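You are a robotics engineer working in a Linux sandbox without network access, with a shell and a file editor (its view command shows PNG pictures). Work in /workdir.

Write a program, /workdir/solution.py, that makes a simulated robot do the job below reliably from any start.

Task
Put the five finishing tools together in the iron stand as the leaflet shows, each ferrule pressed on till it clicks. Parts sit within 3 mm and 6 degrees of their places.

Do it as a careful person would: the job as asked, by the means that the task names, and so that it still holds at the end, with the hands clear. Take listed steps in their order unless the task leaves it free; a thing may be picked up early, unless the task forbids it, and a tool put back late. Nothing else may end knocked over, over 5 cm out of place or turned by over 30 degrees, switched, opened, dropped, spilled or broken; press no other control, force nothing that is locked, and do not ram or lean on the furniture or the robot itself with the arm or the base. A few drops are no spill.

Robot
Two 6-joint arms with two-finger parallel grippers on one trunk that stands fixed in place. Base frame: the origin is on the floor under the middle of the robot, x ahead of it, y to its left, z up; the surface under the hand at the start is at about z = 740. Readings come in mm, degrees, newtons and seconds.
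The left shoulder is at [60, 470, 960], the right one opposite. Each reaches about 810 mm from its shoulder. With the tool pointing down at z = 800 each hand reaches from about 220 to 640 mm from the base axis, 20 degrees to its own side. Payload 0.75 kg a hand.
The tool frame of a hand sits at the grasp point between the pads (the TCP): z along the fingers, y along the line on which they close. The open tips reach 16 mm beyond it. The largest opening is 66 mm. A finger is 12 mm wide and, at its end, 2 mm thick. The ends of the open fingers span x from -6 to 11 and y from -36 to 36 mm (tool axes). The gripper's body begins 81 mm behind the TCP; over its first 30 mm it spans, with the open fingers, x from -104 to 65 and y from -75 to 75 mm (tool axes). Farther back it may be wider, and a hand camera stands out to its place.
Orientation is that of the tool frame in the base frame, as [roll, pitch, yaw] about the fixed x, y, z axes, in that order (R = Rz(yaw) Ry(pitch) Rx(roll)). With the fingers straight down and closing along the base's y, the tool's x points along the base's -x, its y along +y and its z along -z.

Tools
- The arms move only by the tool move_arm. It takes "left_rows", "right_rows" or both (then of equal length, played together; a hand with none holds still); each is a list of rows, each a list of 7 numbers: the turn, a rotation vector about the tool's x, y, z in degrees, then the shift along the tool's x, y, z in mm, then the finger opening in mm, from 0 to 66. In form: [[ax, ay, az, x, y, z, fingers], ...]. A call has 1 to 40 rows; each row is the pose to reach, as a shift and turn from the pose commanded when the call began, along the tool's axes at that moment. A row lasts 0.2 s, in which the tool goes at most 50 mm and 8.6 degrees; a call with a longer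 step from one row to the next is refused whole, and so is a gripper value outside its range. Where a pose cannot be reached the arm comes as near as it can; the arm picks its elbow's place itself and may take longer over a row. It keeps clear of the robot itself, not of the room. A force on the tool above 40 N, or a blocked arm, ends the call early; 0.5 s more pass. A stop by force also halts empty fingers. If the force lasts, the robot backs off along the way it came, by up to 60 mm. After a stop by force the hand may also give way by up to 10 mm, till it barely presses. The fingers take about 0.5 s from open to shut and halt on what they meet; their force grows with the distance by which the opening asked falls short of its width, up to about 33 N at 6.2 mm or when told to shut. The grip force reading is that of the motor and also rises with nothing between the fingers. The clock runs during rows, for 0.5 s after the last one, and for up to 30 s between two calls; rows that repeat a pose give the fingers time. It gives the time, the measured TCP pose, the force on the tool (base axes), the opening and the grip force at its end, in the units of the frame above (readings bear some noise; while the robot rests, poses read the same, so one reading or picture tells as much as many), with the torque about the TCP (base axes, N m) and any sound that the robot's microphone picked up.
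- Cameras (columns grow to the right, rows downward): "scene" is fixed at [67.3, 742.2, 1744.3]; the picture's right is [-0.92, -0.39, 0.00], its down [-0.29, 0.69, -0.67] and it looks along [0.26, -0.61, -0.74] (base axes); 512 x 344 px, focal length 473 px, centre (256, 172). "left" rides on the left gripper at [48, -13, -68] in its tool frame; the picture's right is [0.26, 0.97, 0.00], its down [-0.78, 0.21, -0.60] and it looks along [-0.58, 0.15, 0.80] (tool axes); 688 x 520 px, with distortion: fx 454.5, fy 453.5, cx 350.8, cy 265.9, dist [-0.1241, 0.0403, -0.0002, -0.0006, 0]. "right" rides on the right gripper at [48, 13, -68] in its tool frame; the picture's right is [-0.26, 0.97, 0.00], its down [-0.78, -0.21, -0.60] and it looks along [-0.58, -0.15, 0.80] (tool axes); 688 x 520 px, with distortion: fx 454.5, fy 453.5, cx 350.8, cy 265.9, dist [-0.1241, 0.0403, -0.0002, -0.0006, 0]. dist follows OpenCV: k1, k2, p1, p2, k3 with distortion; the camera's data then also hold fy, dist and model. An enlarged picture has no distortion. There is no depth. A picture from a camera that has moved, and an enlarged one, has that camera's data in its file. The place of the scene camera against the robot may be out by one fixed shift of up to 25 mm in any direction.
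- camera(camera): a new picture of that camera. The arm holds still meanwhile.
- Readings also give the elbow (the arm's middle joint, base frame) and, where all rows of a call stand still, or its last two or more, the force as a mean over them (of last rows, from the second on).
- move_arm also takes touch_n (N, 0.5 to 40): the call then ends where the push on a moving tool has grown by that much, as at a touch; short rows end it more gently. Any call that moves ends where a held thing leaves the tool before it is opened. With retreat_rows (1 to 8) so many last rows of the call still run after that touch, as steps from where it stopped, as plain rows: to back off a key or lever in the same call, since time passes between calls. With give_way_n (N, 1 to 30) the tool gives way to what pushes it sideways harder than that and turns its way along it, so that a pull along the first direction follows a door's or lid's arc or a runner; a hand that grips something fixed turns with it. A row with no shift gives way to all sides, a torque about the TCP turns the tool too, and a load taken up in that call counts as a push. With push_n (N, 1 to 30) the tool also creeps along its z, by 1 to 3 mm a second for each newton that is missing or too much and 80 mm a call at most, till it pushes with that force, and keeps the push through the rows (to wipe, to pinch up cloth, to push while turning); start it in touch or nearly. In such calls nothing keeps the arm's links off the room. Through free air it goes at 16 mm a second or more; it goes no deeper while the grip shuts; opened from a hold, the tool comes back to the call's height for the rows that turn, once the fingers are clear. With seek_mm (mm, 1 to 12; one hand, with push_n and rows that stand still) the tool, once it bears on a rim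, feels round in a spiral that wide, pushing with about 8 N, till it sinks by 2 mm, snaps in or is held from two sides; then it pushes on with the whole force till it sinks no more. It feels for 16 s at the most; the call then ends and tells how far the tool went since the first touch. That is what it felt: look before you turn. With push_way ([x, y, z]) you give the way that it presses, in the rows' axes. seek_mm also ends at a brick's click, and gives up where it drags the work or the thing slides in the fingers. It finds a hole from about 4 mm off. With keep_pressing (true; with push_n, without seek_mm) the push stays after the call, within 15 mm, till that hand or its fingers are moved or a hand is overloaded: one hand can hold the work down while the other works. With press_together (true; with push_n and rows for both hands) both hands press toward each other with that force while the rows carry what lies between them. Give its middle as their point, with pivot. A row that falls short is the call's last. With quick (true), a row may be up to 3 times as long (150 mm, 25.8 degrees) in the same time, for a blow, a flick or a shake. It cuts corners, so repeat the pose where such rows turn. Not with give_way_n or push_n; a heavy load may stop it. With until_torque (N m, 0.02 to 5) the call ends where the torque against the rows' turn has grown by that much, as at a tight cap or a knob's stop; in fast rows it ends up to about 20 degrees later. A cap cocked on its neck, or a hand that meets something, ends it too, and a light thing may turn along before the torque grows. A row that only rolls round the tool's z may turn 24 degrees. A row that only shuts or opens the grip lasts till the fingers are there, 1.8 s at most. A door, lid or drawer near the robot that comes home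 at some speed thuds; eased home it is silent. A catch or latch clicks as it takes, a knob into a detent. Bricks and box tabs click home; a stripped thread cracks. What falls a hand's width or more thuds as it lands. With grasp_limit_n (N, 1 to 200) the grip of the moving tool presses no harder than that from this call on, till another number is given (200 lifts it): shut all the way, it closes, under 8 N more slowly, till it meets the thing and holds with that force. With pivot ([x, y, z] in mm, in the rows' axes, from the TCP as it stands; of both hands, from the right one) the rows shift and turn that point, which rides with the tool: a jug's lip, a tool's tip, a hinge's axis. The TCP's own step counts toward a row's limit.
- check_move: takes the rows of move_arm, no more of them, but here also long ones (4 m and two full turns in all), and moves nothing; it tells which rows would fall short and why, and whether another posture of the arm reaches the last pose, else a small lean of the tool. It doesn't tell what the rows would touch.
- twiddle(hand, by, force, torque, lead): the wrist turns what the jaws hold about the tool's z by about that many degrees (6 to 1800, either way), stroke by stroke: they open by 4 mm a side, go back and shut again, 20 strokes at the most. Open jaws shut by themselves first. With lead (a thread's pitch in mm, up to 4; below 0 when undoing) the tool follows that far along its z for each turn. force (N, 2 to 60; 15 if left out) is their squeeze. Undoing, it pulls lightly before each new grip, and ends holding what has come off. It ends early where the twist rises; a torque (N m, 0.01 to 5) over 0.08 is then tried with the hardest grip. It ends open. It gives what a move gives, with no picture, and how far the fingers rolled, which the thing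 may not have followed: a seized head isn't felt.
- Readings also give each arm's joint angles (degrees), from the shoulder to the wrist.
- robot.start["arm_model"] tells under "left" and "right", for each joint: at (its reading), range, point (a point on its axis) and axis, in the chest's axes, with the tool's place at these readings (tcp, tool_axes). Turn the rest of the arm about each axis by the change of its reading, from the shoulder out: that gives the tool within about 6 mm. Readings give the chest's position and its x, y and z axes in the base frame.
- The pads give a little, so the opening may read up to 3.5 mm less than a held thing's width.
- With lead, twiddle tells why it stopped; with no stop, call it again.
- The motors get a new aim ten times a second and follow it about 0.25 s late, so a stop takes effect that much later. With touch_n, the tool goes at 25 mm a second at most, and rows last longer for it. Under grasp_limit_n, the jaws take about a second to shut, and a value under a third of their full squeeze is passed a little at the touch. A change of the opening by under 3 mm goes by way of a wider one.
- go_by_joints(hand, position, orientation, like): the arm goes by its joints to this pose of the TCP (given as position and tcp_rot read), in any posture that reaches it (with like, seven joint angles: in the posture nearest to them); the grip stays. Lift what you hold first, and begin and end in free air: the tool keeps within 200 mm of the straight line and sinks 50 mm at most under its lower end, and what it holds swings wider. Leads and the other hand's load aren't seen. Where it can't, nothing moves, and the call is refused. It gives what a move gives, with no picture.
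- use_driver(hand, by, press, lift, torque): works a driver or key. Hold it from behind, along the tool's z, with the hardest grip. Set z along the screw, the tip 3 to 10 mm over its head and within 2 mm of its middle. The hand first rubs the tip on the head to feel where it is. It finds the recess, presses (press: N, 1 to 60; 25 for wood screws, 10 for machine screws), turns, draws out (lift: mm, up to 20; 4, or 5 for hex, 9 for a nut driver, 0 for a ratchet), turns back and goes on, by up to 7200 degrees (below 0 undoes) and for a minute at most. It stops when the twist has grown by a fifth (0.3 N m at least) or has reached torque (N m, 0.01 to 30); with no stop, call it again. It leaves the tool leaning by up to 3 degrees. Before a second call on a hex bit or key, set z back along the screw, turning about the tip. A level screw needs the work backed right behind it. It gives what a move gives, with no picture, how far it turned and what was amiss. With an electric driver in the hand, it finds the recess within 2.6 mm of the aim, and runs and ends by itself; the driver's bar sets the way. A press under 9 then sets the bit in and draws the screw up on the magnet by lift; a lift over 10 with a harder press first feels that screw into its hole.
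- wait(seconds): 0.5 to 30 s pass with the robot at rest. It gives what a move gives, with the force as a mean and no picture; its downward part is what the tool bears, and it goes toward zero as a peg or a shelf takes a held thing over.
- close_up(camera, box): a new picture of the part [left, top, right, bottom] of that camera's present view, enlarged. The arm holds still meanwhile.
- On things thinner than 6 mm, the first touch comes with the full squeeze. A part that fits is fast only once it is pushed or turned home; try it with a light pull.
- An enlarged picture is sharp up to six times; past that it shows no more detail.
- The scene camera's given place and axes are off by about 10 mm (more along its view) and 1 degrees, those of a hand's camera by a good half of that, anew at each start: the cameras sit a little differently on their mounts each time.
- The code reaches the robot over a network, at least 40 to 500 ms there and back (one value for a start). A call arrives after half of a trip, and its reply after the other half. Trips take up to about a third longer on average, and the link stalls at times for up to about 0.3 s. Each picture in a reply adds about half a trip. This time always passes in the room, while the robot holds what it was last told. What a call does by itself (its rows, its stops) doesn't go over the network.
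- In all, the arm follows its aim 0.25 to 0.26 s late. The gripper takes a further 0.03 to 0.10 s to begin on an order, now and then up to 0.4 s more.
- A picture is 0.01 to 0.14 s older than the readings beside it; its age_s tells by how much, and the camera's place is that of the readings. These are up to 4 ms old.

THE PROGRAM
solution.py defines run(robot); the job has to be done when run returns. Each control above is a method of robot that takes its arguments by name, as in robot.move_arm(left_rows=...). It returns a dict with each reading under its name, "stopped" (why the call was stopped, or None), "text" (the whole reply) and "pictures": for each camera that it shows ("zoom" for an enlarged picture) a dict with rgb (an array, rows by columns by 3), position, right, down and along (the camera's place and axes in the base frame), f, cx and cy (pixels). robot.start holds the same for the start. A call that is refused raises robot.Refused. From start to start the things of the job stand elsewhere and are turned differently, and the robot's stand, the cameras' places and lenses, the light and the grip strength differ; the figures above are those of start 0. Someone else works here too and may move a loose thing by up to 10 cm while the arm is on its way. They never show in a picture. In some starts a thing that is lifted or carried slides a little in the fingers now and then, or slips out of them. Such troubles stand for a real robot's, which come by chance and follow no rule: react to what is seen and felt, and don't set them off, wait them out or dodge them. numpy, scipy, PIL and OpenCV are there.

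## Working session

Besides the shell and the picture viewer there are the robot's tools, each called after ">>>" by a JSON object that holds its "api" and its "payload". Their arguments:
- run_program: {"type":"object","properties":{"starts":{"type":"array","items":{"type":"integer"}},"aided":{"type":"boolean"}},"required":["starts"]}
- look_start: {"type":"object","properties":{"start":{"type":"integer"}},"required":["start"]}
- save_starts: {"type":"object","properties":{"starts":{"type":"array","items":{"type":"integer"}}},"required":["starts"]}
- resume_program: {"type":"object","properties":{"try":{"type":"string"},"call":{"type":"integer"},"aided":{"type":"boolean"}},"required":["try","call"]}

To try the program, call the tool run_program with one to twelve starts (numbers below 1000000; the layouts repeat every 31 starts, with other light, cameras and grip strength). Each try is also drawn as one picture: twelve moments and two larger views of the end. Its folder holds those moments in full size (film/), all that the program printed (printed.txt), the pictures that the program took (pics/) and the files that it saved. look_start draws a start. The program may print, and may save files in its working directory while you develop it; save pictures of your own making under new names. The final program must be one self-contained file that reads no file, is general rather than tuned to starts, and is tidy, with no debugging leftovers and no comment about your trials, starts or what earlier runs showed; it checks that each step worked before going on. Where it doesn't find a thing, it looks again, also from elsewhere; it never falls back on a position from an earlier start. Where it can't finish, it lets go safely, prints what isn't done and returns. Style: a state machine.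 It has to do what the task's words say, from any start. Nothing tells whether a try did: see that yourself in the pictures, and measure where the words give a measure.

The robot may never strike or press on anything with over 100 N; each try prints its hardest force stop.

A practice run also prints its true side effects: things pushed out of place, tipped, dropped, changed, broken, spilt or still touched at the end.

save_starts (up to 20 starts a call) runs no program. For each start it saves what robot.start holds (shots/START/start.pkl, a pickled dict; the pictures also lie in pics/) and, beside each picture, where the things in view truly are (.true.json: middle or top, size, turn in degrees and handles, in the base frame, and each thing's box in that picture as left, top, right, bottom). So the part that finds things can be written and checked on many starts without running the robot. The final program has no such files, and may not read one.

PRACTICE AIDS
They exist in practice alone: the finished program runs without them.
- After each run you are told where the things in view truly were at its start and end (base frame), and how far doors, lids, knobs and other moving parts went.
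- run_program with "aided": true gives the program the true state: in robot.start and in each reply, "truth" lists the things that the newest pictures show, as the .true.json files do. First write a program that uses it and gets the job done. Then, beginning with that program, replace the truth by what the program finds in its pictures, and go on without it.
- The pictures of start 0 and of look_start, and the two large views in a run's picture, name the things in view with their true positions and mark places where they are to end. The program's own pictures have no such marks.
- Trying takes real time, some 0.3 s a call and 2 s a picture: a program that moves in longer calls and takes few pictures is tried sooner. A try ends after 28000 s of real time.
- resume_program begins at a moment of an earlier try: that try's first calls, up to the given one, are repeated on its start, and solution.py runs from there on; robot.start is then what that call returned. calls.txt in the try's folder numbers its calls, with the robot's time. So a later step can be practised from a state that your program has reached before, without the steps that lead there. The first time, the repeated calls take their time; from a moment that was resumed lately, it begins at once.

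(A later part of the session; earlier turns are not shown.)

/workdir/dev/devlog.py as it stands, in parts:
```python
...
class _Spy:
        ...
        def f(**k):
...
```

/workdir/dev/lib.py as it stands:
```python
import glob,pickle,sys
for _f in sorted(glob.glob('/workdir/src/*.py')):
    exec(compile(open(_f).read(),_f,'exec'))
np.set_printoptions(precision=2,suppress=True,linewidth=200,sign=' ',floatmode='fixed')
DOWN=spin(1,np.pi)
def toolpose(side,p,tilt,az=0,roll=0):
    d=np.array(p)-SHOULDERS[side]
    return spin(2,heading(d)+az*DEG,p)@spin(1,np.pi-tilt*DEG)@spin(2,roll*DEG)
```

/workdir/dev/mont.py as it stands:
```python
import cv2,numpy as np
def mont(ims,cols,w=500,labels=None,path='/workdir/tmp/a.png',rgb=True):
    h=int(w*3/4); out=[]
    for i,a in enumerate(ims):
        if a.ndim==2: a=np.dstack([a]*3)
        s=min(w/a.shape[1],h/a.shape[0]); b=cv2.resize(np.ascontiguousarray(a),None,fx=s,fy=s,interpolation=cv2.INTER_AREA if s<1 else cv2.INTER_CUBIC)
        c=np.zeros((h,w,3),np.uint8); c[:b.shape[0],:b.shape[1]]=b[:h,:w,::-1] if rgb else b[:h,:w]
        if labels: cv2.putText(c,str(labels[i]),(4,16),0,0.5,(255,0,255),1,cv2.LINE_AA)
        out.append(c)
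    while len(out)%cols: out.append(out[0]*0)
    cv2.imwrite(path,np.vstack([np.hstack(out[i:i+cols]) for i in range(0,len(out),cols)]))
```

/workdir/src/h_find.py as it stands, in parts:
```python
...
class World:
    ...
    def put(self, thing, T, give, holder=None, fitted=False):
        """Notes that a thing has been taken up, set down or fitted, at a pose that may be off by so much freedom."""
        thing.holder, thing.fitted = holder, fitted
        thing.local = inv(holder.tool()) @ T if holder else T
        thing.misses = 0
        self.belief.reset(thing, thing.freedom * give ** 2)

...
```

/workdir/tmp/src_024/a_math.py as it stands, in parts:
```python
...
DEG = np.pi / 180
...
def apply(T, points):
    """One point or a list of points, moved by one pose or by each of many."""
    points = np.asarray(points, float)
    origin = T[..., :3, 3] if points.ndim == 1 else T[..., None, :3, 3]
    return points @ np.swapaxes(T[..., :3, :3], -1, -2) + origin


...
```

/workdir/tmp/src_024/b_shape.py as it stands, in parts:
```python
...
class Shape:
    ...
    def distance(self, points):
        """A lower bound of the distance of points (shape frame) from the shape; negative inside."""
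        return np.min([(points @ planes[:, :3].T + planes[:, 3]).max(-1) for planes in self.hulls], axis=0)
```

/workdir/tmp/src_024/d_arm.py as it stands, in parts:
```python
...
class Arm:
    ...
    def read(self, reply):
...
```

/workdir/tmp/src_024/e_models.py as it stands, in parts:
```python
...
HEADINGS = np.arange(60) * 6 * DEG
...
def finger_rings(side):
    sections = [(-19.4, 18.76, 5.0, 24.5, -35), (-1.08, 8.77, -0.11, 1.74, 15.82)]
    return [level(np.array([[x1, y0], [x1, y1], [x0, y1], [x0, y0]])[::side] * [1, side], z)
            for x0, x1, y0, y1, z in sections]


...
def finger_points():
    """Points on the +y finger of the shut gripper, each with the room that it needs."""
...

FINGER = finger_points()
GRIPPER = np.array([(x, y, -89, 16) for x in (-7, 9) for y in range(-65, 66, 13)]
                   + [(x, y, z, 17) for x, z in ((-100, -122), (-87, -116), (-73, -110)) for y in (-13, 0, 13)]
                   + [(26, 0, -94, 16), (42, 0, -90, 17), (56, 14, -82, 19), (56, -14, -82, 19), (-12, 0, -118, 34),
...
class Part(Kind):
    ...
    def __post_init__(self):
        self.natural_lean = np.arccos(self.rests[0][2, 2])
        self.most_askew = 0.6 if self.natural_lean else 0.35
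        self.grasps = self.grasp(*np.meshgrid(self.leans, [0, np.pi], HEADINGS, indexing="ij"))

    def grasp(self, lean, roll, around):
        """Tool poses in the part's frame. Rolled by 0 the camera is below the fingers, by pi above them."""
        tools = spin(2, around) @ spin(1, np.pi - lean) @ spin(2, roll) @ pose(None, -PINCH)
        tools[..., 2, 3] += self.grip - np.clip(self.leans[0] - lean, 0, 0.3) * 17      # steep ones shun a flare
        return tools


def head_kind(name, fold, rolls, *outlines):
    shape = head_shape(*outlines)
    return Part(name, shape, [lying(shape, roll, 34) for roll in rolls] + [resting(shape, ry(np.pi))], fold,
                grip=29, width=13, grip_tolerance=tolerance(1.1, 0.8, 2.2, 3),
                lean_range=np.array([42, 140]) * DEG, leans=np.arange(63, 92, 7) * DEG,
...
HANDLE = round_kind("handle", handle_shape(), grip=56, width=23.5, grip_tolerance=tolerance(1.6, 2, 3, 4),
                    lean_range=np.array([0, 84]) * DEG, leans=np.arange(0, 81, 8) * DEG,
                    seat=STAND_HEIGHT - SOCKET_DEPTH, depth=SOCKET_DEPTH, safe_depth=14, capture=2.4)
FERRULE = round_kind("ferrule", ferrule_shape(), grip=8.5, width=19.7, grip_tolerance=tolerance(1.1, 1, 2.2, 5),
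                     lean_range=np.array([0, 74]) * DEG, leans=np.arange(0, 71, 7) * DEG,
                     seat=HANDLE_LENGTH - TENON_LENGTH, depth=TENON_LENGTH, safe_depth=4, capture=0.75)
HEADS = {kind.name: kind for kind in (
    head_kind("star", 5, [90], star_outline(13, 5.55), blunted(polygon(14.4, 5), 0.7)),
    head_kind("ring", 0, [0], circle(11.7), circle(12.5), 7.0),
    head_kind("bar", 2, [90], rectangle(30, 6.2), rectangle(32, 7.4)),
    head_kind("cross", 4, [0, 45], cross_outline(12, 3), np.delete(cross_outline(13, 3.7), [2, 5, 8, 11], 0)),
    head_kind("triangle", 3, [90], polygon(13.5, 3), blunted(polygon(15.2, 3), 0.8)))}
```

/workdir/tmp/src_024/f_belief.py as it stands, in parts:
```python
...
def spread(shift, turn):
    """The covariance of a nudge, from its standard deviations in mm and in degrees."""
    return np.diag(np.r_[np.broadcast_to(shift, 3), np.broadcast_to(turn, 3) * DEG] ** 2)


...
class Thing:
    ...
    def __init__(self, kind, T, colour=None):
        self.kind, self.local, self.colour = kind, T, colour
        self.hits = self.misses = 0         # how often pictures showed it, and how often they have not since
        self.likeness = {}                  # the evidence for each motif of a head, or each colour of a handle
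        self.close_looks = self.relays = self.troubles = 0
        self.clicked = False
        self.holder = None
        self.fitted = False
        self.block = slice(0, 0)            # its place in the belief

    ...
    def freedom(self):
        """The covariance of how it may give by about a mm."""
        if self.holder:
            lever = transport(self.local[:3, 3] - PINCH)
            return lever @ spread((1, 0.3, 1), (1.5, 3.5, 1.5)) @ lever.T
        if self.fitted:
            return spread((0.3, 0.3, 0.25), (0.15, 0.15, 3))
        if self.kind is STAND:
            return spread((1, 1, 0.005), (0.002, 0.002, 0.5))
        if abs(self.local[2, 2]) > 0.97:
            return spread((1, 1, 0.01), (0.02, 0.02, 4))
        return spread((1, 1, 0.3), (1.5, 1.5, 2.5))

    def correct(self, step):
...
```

View /workdir/tmp/a.png

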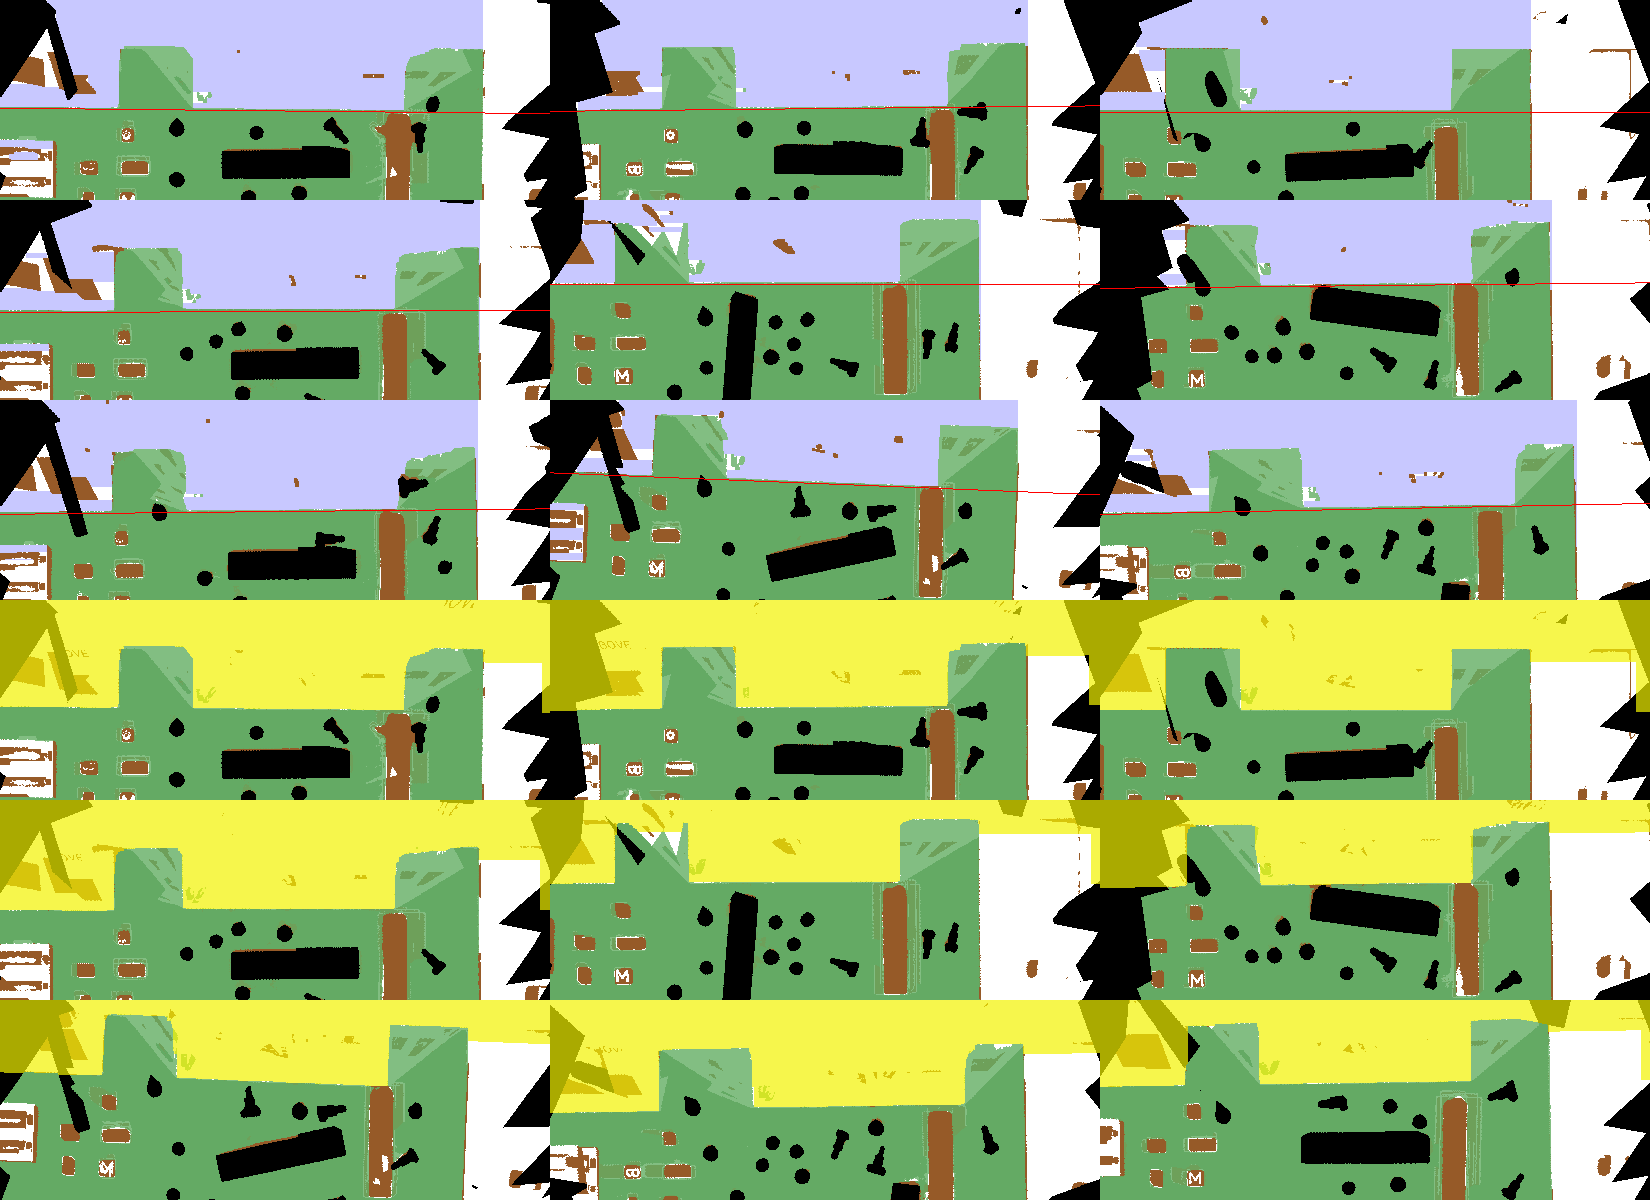

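```bash
cd /workdir; sed -n 83,143p runs/024_start48/log.txt | cut -c1-150; grep -h "ident" runs/024_start{32,35,42,54}/log.txt | cut -c1-110 | head -70
```

```text
[121 t206 c43] PICK red handle[727.9 369.2 752.5] left cost 3.3 lean 76 cant -1 slot
[123 t215 c44]  pic36 wide l red:0.87/0.2
[125 t218 c44]  pic37 wide l red:0.79/1.4
[129 t224 c44]   steer 0.8 2 [-0.8  0.3 -1.5 -0.5  0.9  0.4]
[131 t226 c44]   width 22.1
[133 t230 c44] WEIGH_UP 
[134 t230 c44]  pic38 wide l red*:0.73/2.3
[134 t230 c45]   turn cost 1.1 lean 77 cant 2 pinch at [-1.3 -0.7 56.2]
[134 t230 c45] FIT the red tool's handle
[136 t238 c45]  pic39 wide l red*:0.76/0.6
[136 t238 c45] DOUBT_STAND 
[136 t238 c45]   set down [741.0 412.4 751.9]
[138 t246 c46]  pic40 wide l red*:0.70/0.1
[142 t251 c46]   press 2.7 went 1.9 [-0.0  0.5  0.9  1.3 -0.5  0.5] F [-6.7  0.9  1.2]
[143 t252 c46]   press 1.6 went 0.2 [ 0.5  0.6  1.1  1.7 -0.9  0.6] F [-16.1   3.4   2.0]
[151 t267 c46]  pic41 wide l stan:0.91/0.0 blue:0.88/0.1 gree:0.94/0.0 tria:0.82/0.0 ferr:0.75/0.0
[151 t267 c47] CHOOSE 
[151 t267 c47] PICK red handle[727.6 368.8 753.3] left cost 5.0 lean 74 cant 0 slot
[153 t274 c48]  pic42 wide l red:0.87/1.5
[155 t277 c48]  pic43 wide l red:0.85/0.5
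[160 t284 c48]   steer 0.7 3 [-0.6 -0.2 -1.3  0.3  0.8  0.4]
[162 t286 c48]   width 22.1
[164 t290 c48] WEIGH_UP 
[165 t290 c48]  pic44 wide l red*:0.72/1.9
[165 t290 c48]   turn cost 1.1 lean 75 cant 0 pinch at [-1.7 -1.3 55.6]
[165 t290 c48] FIT the red tool's handle
[167 t297 c49]  pic45 wide l red*:0.74/0.7
[167 t297 c49] DOUBT_STAND 
[167 t297 c49]   set down [739.7 412.2 753.6]
[169 t304 c49]  pic46 wide l red*:0.67/0.7
[173 t309 c49]   press 4.3 went 2.3 [-1.2  0.9 -0.5 -0.1  0.5  0.4] F [1.8 0.2 3.6]
[174 t310 c49]   press 1.8 went 1.4 [ 1.1 -0.9  0.9 -0.1  0.0 -0.3] F [10.4 -2.0 -2.7]
[181 t323 c50]  pic47 wide l stan:0.91/0.0 blue:0.86/0.0 gree:0.93/0.0 tria:0.81/0.0 ferr:0.73/0.0
[181 t323 c50] CHOOSE 
[181 t323 c50] PICK red handle[726.1 369.9 754.4] left cost 5.2 lean 74 cant 0 slot
[183 t329 c51]  pic48 wide l red:0.72/9.4
[183 t329 c51] MISHAP grip the part has moved
[183 t329 c51] RECOVER 
[187 t336 c51]  pic49 wide l stan:0.93/0.0 red:0.70/1.2
[187 t336 c51] CHOOSE 
[187 t336 c52] PICK red handle[720.4 372.3 758.0] left cost 3.7 lean 75 cant 0 slot
[189 t339 c52]  pic50 wide l red:0.73/0.2
[191 t342 c52]  pic51 wide l red:0.60/0.9
[194 t347 c52]   steer 0.8 1 [-1.0 -0.8 -1.6  0.3  1.3  0.9]
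[198 t351 c52] MISHAP grip the fingers missed the part
[198 t351 c52] RECOVER 
[202 t357 c52]  pic52 wide l red:x1
[202 t357 c53] CHOOSE 
[202 t357 c53] PICK red handle[721.0 372.2 757.4] left cost 3.5 lean 76 cant 0 slot
[204 t360 c53]   forget red handle [721.0 372.2 757.4]
[204 t360 c53]  pic53 wide l red:x2
[205 t360 c53]  pic54 zoom l 
[205 t360 c53] MISHAP grip the part is not to be seen
[205 t360 c53] RECOVER 
[209 t366 c53]  pic55 wide l stan:0.82/0.0
[209 t366 c54] CHOOSE 
[209 t366 c54] SEARCH ["the red tool's handle"]
[211 t373 c54]  pic56 wide l ferr:0.77/0.0
[211 t373 c54]   new handle [773.3 357.7 751.8] tilt 90
[213 t377 c55]  pic57 wide l red:0.92/0.8
[213 t377 c56] CHOOSE 
[5 t8 c3]   ident star [412.1 -50.9 747.9] 1 | 5.0 2.8 2.7 2.6 2.6
[6 t8 c4]   ident ring [575.8 -50.7 746.6] 1 | 3.7 4.7 3.8 4.1 4.0
[11 t24 c7]   ident ring [575.3 -50.0 747.0] 2 | 6.8 9.2 5.6 7.1 6.8
[20 t40 c14]   ident cross [337.1 107.5 748.8] 1 | 3.8 3.8 1.9 4.4 3.6
[23 t46 c15]   ident cross [337.9 108.0 748.2] 2 | 7.3 7.1 5.0 8.3 7.1
[29 t60 c18]   ident star [406.4 -45.9 748.2] 2 | 9.8 5.2 4.1 5.2 5.3
[32 t64 c20]   ident triangle [ 559.8 -219.1  748.8] 1 | 2.2 1.6 1.9 1.9 4.1
[35 t68 c21]   ident triangle [ 560.2 -219.3  748.8] 2 | 4.9 3.7 3.5 4.6 9.2
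[43 t88 c25]   ident triangle [ 560.7 -219.5  749.4] 2 | 4.9 3.7 3.5 4.6 9.2
[46 t92 c26]   ident ring [573.7 -55.5 747.8] 3 | 8.9 13.1 6.4 9.2 8.5
[47 t92 c27]   ident cross [337.3 103.3 748.1] 3 | 10.8 10.9 6.2 12.9 9.2
[50 t96 c28]   ident star [407.6 -46.1 748.4] 3 | 13.8 7.7 5.9 7.8 8.1
[63 t130 c46]   ident triangle [ 560.6 -219.4  749.4] 2 | 4.9 3.7 3.5 4.6 9.2
[74 t153 c51]   ident bar [ 560.5 -218.7  747.9] 1 | 3.0 3.2 4.7 2.9 4.4
[79 t168 c60]   ident ring [573.6 -55.3 747.8] 4 | 12.5 17.1 6.2 12.9 11.0
[89 t182 c60]   ident ring [574.5 -55.2 779.7] 5 | 16.7 21.4 8.8 16.9 14.4
[485 t733 c131]   ident star [407.8 -46.4 748.8] 4 | 18.5 9.4 5.8 9.4 10.1
[500 t752 c133]   ident star [408.6 -47.3 782.0] 5 | 22.5 10.2 4.1 10.1 10.2
[529 t792 c139]   ident ring [ 312.3 -105.7  747.9] 6 | 18.0 25.9 8.5 18.8 14.9
[543 t810 c141]   ident ring [ 311.2 -106.0  784.5] 7 | 18.5 30.1 7.2 20.1 14.0
[584 t870 c160]   ident bar [ 569.6 -142.2  762.4] 1 | -0.8 -1.8 3.2 0.4 -0.6
[613 t975 c212]   ident triangle [ 559.2 -219.7  751.4] 1 | 2.9 2.0 1.9 0.3 4.9
[5 t7 c5]   ident star [393.4 163.0 745.8] 1 | 4.1 3.6 4.0 3.8 3.8
[6 t7 c5]   ident bar [393.0  94.9 746.5] 1 | 4.8 4.4 4.9 4.6 4.7
[7 t7 c6]   ident ring [519.2 -33.8 745.8] 1 | 2.2 4.7 0.6 2.7 1.9
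[10 t16 c7]   ident cross [392.8 161.0 747.4] 2 | 7.5 6.8 7.0 8.4 6.7
[21 t34 c13]   ident star [393.0  93.4 745.8] 2 | 9.5 7.4 6.2 8.4 8.0
[24 t39 c14]   ident ring [521.4 -33.7 747.4] 2 | 4.1 9.2 0.4 5.0 2.5
[25 t39 c15]   ident triangle [ 319.1 -123.1  750.1] 1 | 0.9 1.0 0.1 0.5 4.4
[31 t56 c17]   ident triangle [ 329.3 -121.3  750.0] 2 | 4.2 4.1 3.3 3.4 9.2
[34 t59 c19]   ident bar [ 404.3 -156.2  746.8] 1 | 2.9 2.5 4.8 0.5 3.4
[37 t63 c20]   ident bar [ 405.2 -156.1  747.8] 2 | 5.2 4.3 8.7 0.9 6.2
[78 t146 c34]   ident bar [ 406.0 -155.4  746.9] 3 | 8.2 7.0 12.5 1.4 9.4
[88 t158 c35]   ident bar [ 406.1 -155.6  781.4] 4 | 9.2 7.9 16.6 2.3 10.8
[105 t196 c39]   ident star [402.6  97.6 746.3] 3 | 14.0 9.4 7.5 10.5 10.4
[115 t208 c40]   ident star [404.0  96.8 781.9] 4 | 18.5 9.9 7.4 12.0 11.0
[129 t231 c46]   ident star [411.0  15.3 745.6] 5 | 23.3 11.8 8.2 13.9 13.1
[143 t247 c46]   ident star [410.8  16.3 781.4] 6 | 27.0 12.6 8.4 14.8 14.1
[158 t266 c52]   ident star [410.5  15.2 745.6] 7 | 31.9 14.7 9.0 16.8 16.4
[171 t282 c53]   ident star [411.7  16.5 780.7] 8 | 35.7 15.7 8.4 17.3 17.6
[187 t310 c59]   ident triangle [ 330.1 -120.8  750.4] 3 | 6.5 6.2 4.6 5.6 14.1
[197 t324 c61]   ident triangle [ 330.6 -123.7  786.7] 4 | 9.5 8.8 7.1 8.7 16.7
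[214 t355 c67]   ident cross [402.1 165.4 748.4] 3 | 9.7 9.1 8.3 12.6 7.2
[226 t370 c68]   ident cross [403.3 164.8 785.8] 4 | 10.6 10.2 8.8 16.9 7.7
[241 t394 c75]   ident cross [335.1  -1.0 748.6] 5 | 12.4 12.3 10.1 21.6 9.9
[255 t411 c76]   ident cross [334.9  -1.0 783.6] 6 | 13.0 13.5 10.7 25.1 11.2
[271 t432 c82]   ident ring [531.9 -28.0 747.9] 3 | 5.7 13.8 -0.7 7.0 -0.6
[280 t446 c86]   ident cross [335.9  -1.1 748.2] 7 | 14.8 15.7 12.0 29.9 13.4
[293 t462 c88]   ident cross [335.4   0.8 782.5] 8 | 15.5 16.3 12.5 33.3 14.8
[311 t485 c92]   ident ring [531.9 -28.0 747.8] 4 | 7.2 18.2 -2.6 9.3 -4.8
[332 t507 c93]   ident ring [539.6 -26.7 779.0] 5 | 7.8 20.4 -8.1 10.4 -7.0
[728 t1017 c155]   ident star [411.3  13.8 746.4] 9 | 40.2 17.2 8.2 18.7 18.4
[746 t1040 c157]   ident star [410.4  14.3 777.8] 10 | 44.4 17.8 6.7 19.2 18.4
[769 t1080 c164]   ident ring [259.1 124.7 747.9] 6 | 9.0 24.9 -8.3 12.5 -6.4
[780 t1094 c165]   ident ring [260.6 122.3 784.7] 7 | 9.2 29.1 -11.1 13.6 -7.2
[804 t1129 c172]   ident bar [260.3  48.1 746.5] 5 | 11.8 9.7 20.3 4.2 12.8
[819 t1146 c175]   ident bar [260.6  47.2 782.2] 6 | 15.1 12.9 22.8 7.8 16.3
[842 t1177 c179]   ident cross [334.7   0.4 748.1] 9 | 16.9 17.6 13.3 38.0 15.9
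[852 t1191 c181]   ident cross [334.0   0.2 782.9] 10 | 17.4 18.5 12.7 42.2 15.6
[879 t1233 c187]   ident triangle [306.3 -87.7 749.9] 5 | 12.1 11.1 8.6 11.3 21.6
[892 t1250 c190]   ident triangle [307.0 -88.2 786.4] 6 | 15.3 13.7 11.2 14.0 25.8
[5 t8 c3]   ident triangle [501.4  38.3 751.9] 1 | 2.1 1.9 2.2 1.5 4.4
[6 t8 c4]   ident ring [ 544.8 -129.9  748.3] 1 | 3.6 4.4 2.5 3.7 2.8
[7 t8 c4]   ident star [ 562.4 -181.2  748.4] 1 | 4.1 2.0 0.6 1.9 1.2
[12 t27 c7]   ident triangle [503.2  32.7 750.5] 2 | 4.2 3.0 2.6 2.9 8.6
[13 t27 c8]   ident ring [ 543.5 -134.4  748.8] 2 | 7.3 8.9 5.7 7.7 6.1
[14 t27 c8]   ident star [ 560.7 -186.0  749.2] 2 | 8.1 4.4 2.0 4.3 3.5
[30 t68 c16]   ident bar [395.9 -50.2 746.9] 1 | 3.4 3.2 4.8 2.4 3.4
[33 t74 c18]   ident cross [ 423.6 -161.7  747.3] 1 | 3.1 2.7 2.8 4.6 2.7
[36 t79 c19]   ident cross [ 424.5 -161.7  747.8] 2 | 7.1 6.4 5.7 8.8 6.0
```

```bash
cd /workdir; export OMP_NUM_THREADS=1; python dev/snap.py 024_start48 38 39 48 51; grep -n "MISHAP\|STOPPED\|forget\|ident bar\|ident tri\|new " runs/024_start42/log.txt | sed -n 18,70p | cut -c1-130
```

```text
41:[30 t68 c16]   ident bar [395.9 -50.2 746.9] 1 | 3.4 3.2 4.8 2.4 3.4
43:[32 t74 c17]   new star [ 421.0 -156.2  748.9] tilt 79
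312:[380 t671 c81]   ident bar [397.3 -49.8 746.6] 2 | 6.0 2.9 8.8 2.4 6.3
316:[390 t689 c81] MISHAP pick_up the part slipped out
318:[390 t689 c81]   forget bar [396.6 -49.4 780.4]
319:[391 t690 c81] STOPPED stopped in row 1 (left hand): the held thing left the tool; the commanded pose is now the measured one
320:[393 t693 c81] MISHAP recover the move was stopped
326:[401 t706 c83]   new star [388.2 -23.9 748.9] tilt 79
328:[402 t706 c84]   ident triangle [508.1  33.2 749.4] 3 | 6.9 5.1 5.3 2.9 13.6
336:[406 t706 c86]   ident bar [389.4 -20.6 746.1] 1 | 1.8 1.5 4.0 0.5 2.3
341:[409 t716 c88]   ident bar [389.2 -20.1 748.1] 2 | 3.9 3.0 7.8 2.0 5.2
347:[422 t736 c89]   ident triangle [388.3 -16.5 773.6] 3 | 5.3 3.5 8.2 3.3 8.5
403:[517 t963 c139]   forget ring [319.4  -1.8 748.0]
405:[517 t963 c140]   new ring [296.4   1.2 748.0] tilt 77
407:[518 t963 c140] MISHAP grip the part is not to be seen
512:[662 t1257 c188]   new bar [492.6 456.9 762.6] tilt 30
514:[663 t1257 c189]   forget bar [493.3 456.2 761.8]
515:[663 t1257 c189]   ident bar [493.3 456.2 761.8] 0 | 
522:[675 t1302 c214]   new ring [550.8 538.1 748.0] tilt 77
523:[677 t1314 c218]   forget ring [552.3 542.8 748.1]
552:[729 t1501 c302]   new bar [543.4 455.9 757.6] tilt 50
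553:[730 t1501 c307]   forget bar [530.6 465.1 755.5]
```

View /workdir/tmp/a.png

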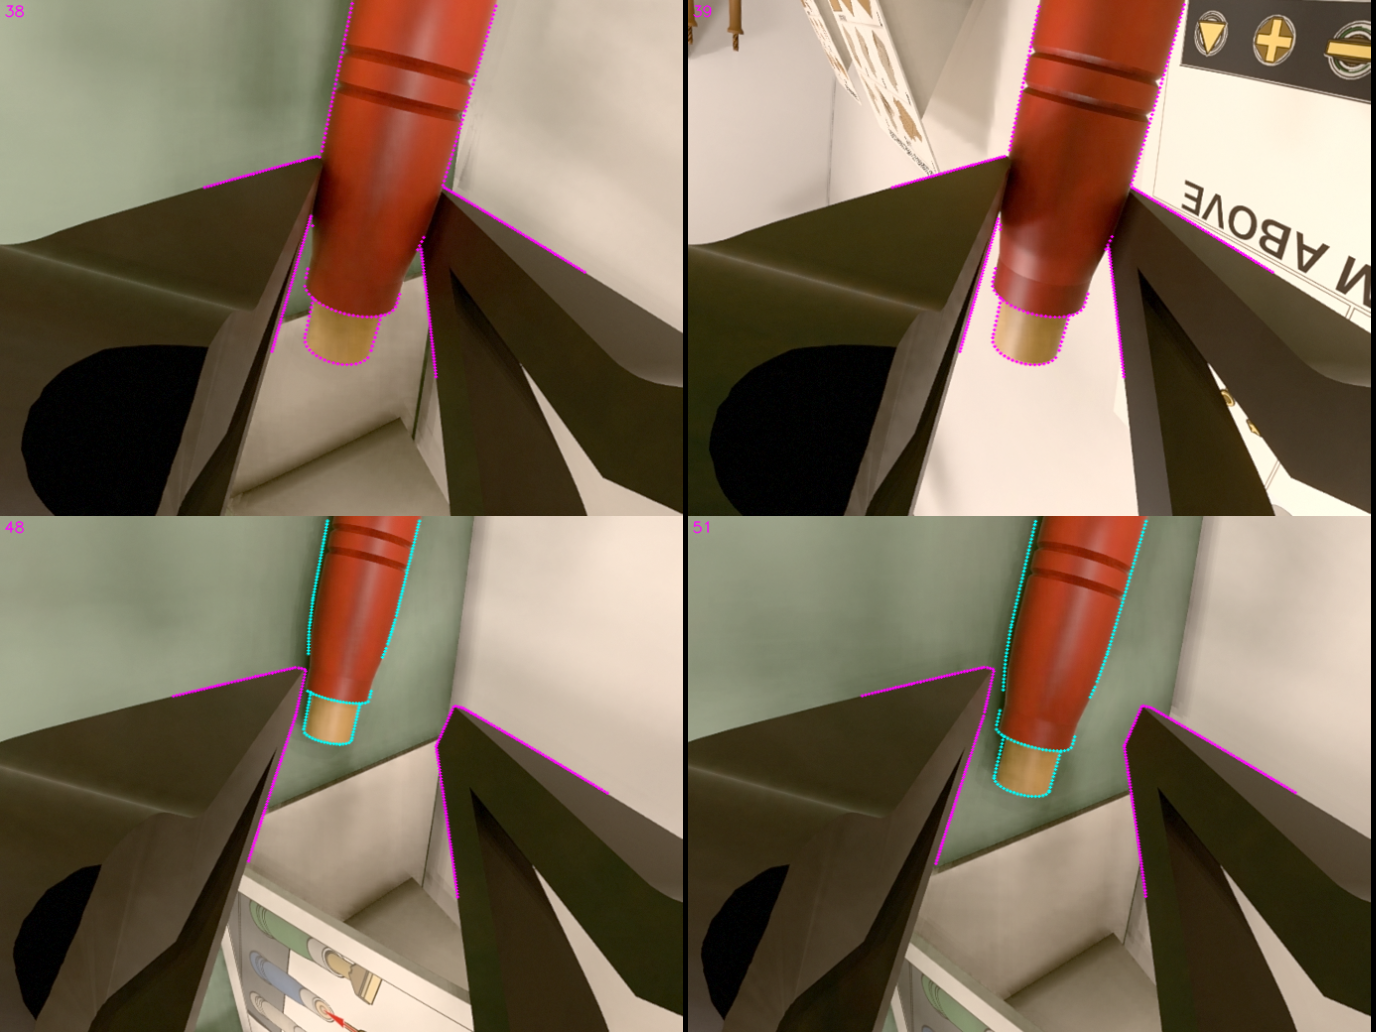

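```bash
cd /workdir; export OMP_NUM_THREADS=1; cat > tmp/ed.py <<'E'
def ed(f,*pairs):
    s=open('/workdir/src/'+f).read()
    for a,b in zip(pairs[::2],pairs[1::2]):
        assert s.count(a)==1,(f,s.count(a),a)
        s=s.replace(a,b)
    open('/workdir/src/'+f,'w').write(s)
E
python - <<'E'
import sys; sys.path.insert(0,'tmp')
from ed import ed
ed('e_models.py',
'''        self.grasps = self.grasp(*np.meshgrid(self.leans, [0, np.pi], HEADINGS, indexing="ij"))
''','''        self.grasps = self.grasp(*np.meshgrid(self.leans, [0, np.pi], HEADINGS, indexing="ij"))
        self.fouling = np.where(self.fouls(self.grasps), np.inf, 0)
''',
'''# steep ones shun a flare
        return tools
''','''# steep ones shun a flare
        return tools

    def fouls(self, grasps):
        """Whether the shut fingers would bear on the part anywhere but at their tips."""
        pads = PADS + [0, self.width / 2 + 0.4, 0]
        return self.shape.distance(apply(grasps, np.r_[pads, pads * [1, -1, 1]])).min(-1) < 0
''',
'''FINGER = finger_points()
''','''FINGER = finger_points()
PADS = np.concatenate([np.linspace(*[ring[k] for ring in finger_rings(1)], 15)[6:] for k in (0, 3)])
''')
ed('f_belief.py',
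'''        return spread((1, 1, 0.3), (1.5, 1.5, 2.5))
''','''        if self.kind.name not in HEADS:
            return spread((1, 1, 0.03), (0.1, 0.1, 2.5))
        return spread((1, 1, 0.3), (1.5, 1.5, 2.5))
''',
'''        self.clicked = False
''','''        self.failed_grips = []              # the tool poses at which it could not be taken where it is now
        self.clicked = False
''')
ed('h_find.py','''        thing.misses = 0
        self.belief.reset''','''        thing.misses, thing.failed_grips = 0, []
        self.belief.reset''')
E
python - <<'E'
import sys,time; sys.path.insert(0,'dev')
t=time.time()
from lib import *
print(time.time()-t)
for k in [HANDLE,FERRULE,*HEADS.values()]:
    print(k.name,np.round(np.isinf(k.fouling).mean(2).T,2).tolist())
for k in HEADS.values():
    L=np.arange(42,141,7)*DEG
    g=k.grasp(*np.meshgrid(L,[0,np.pi],HEADINGS,indexing='ij')); t=time.time(); f=k.fouls(g); print(k.name,f'{time.time()-t:.2f}',(f.mean(2).T*100).astype(int).tolist())
E
```

```text
0.8355300426483154
handle [[0.0, 0.0, 0.0, 0.0, 0.0, 0.0, 0.0, 0.0, 0.0, 0.0, 0.0], [0.0, 0.0, 0.0, 0.0, 0.0, 0.0, 0.0, 0.0, 0.0, 0.0, 0.0]]
ferrule [[0.0, 0.0, 0.0, 0.0, 0.0, 0.0, 0.0, 0.0, 0.0, 0.0, 0.0], [0.0, 0.0, 0.0, 0.0, 0.0, 0.0, 0.0, 0.0, 0.0, 0.0, 0.0]]
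star [[1.0, 0.58, 0.0, 0.0, 0.0], [0.0, 0.0, 0.0, 0.0, 0.0]]
ring [[1.0, 0.0, 0.0, 0.0, 0.0], [0.0, 0.0, 0.0, 0.0, 0.0]]
bar [[0.7, 0.53, 0.0, 0.0, 0.0], [0.47, 0.0, 0.0, 0.0, 0.0]]
cross [[1.0, 0.13, 0.0, 0.0, 0.0], [0.0, 0.0, 0.0, 0.0, 0.0]]
triangle [[0.45, 0.4, 0.0, 0.0, 0.0], [0.0, 0.0, 0.0, 0.0, 0.0]]
star 0.12 [[100, 100, 100, 100, 58, 0, 0, 0, 0, 0, 0, 0, 0, 0, 0], [100, 50, 16, 0, 0, 0, 0, 0, 0, 0, 0, 0, 0, 0, 0]]
ring 0.08 [[100, 100, 100, 100, 0, 0, 0, 0, 0, 0, 0, 0, 0, 0, 0], [100, 0, 0, 0, 0, 0, 0, 0, 0, 0, 0, 0, 0, 0, 0]]
bar 0.05 [[50, 56, 70, 70, 53, 0, 0, 0, 0, 0, 0, 0, 0, 0, 0], [56, 46, 53, 46, 0, 0, 0, 0, 0, 0, 0, 0, 0, 0, 0]]
cross 0.09 [[100, 100, 100, 100, 13, 0, 0, 0, 0, 0, 0, 0, 0, 0, 0], [100, 53, 0, 0, 0, 0, 0, 0, 0, 0, 0, 0, 0, 0, 0]]
triangle 0.05 [[75, 45, 35, 45, 40, 0, 0, 0, 0, 0, 0, 0, 0, 0, 0], [25, 30, 10, 0, 0, 0, 0, 0, 0, 0, 0, 0, 0, 0, 0]]
```

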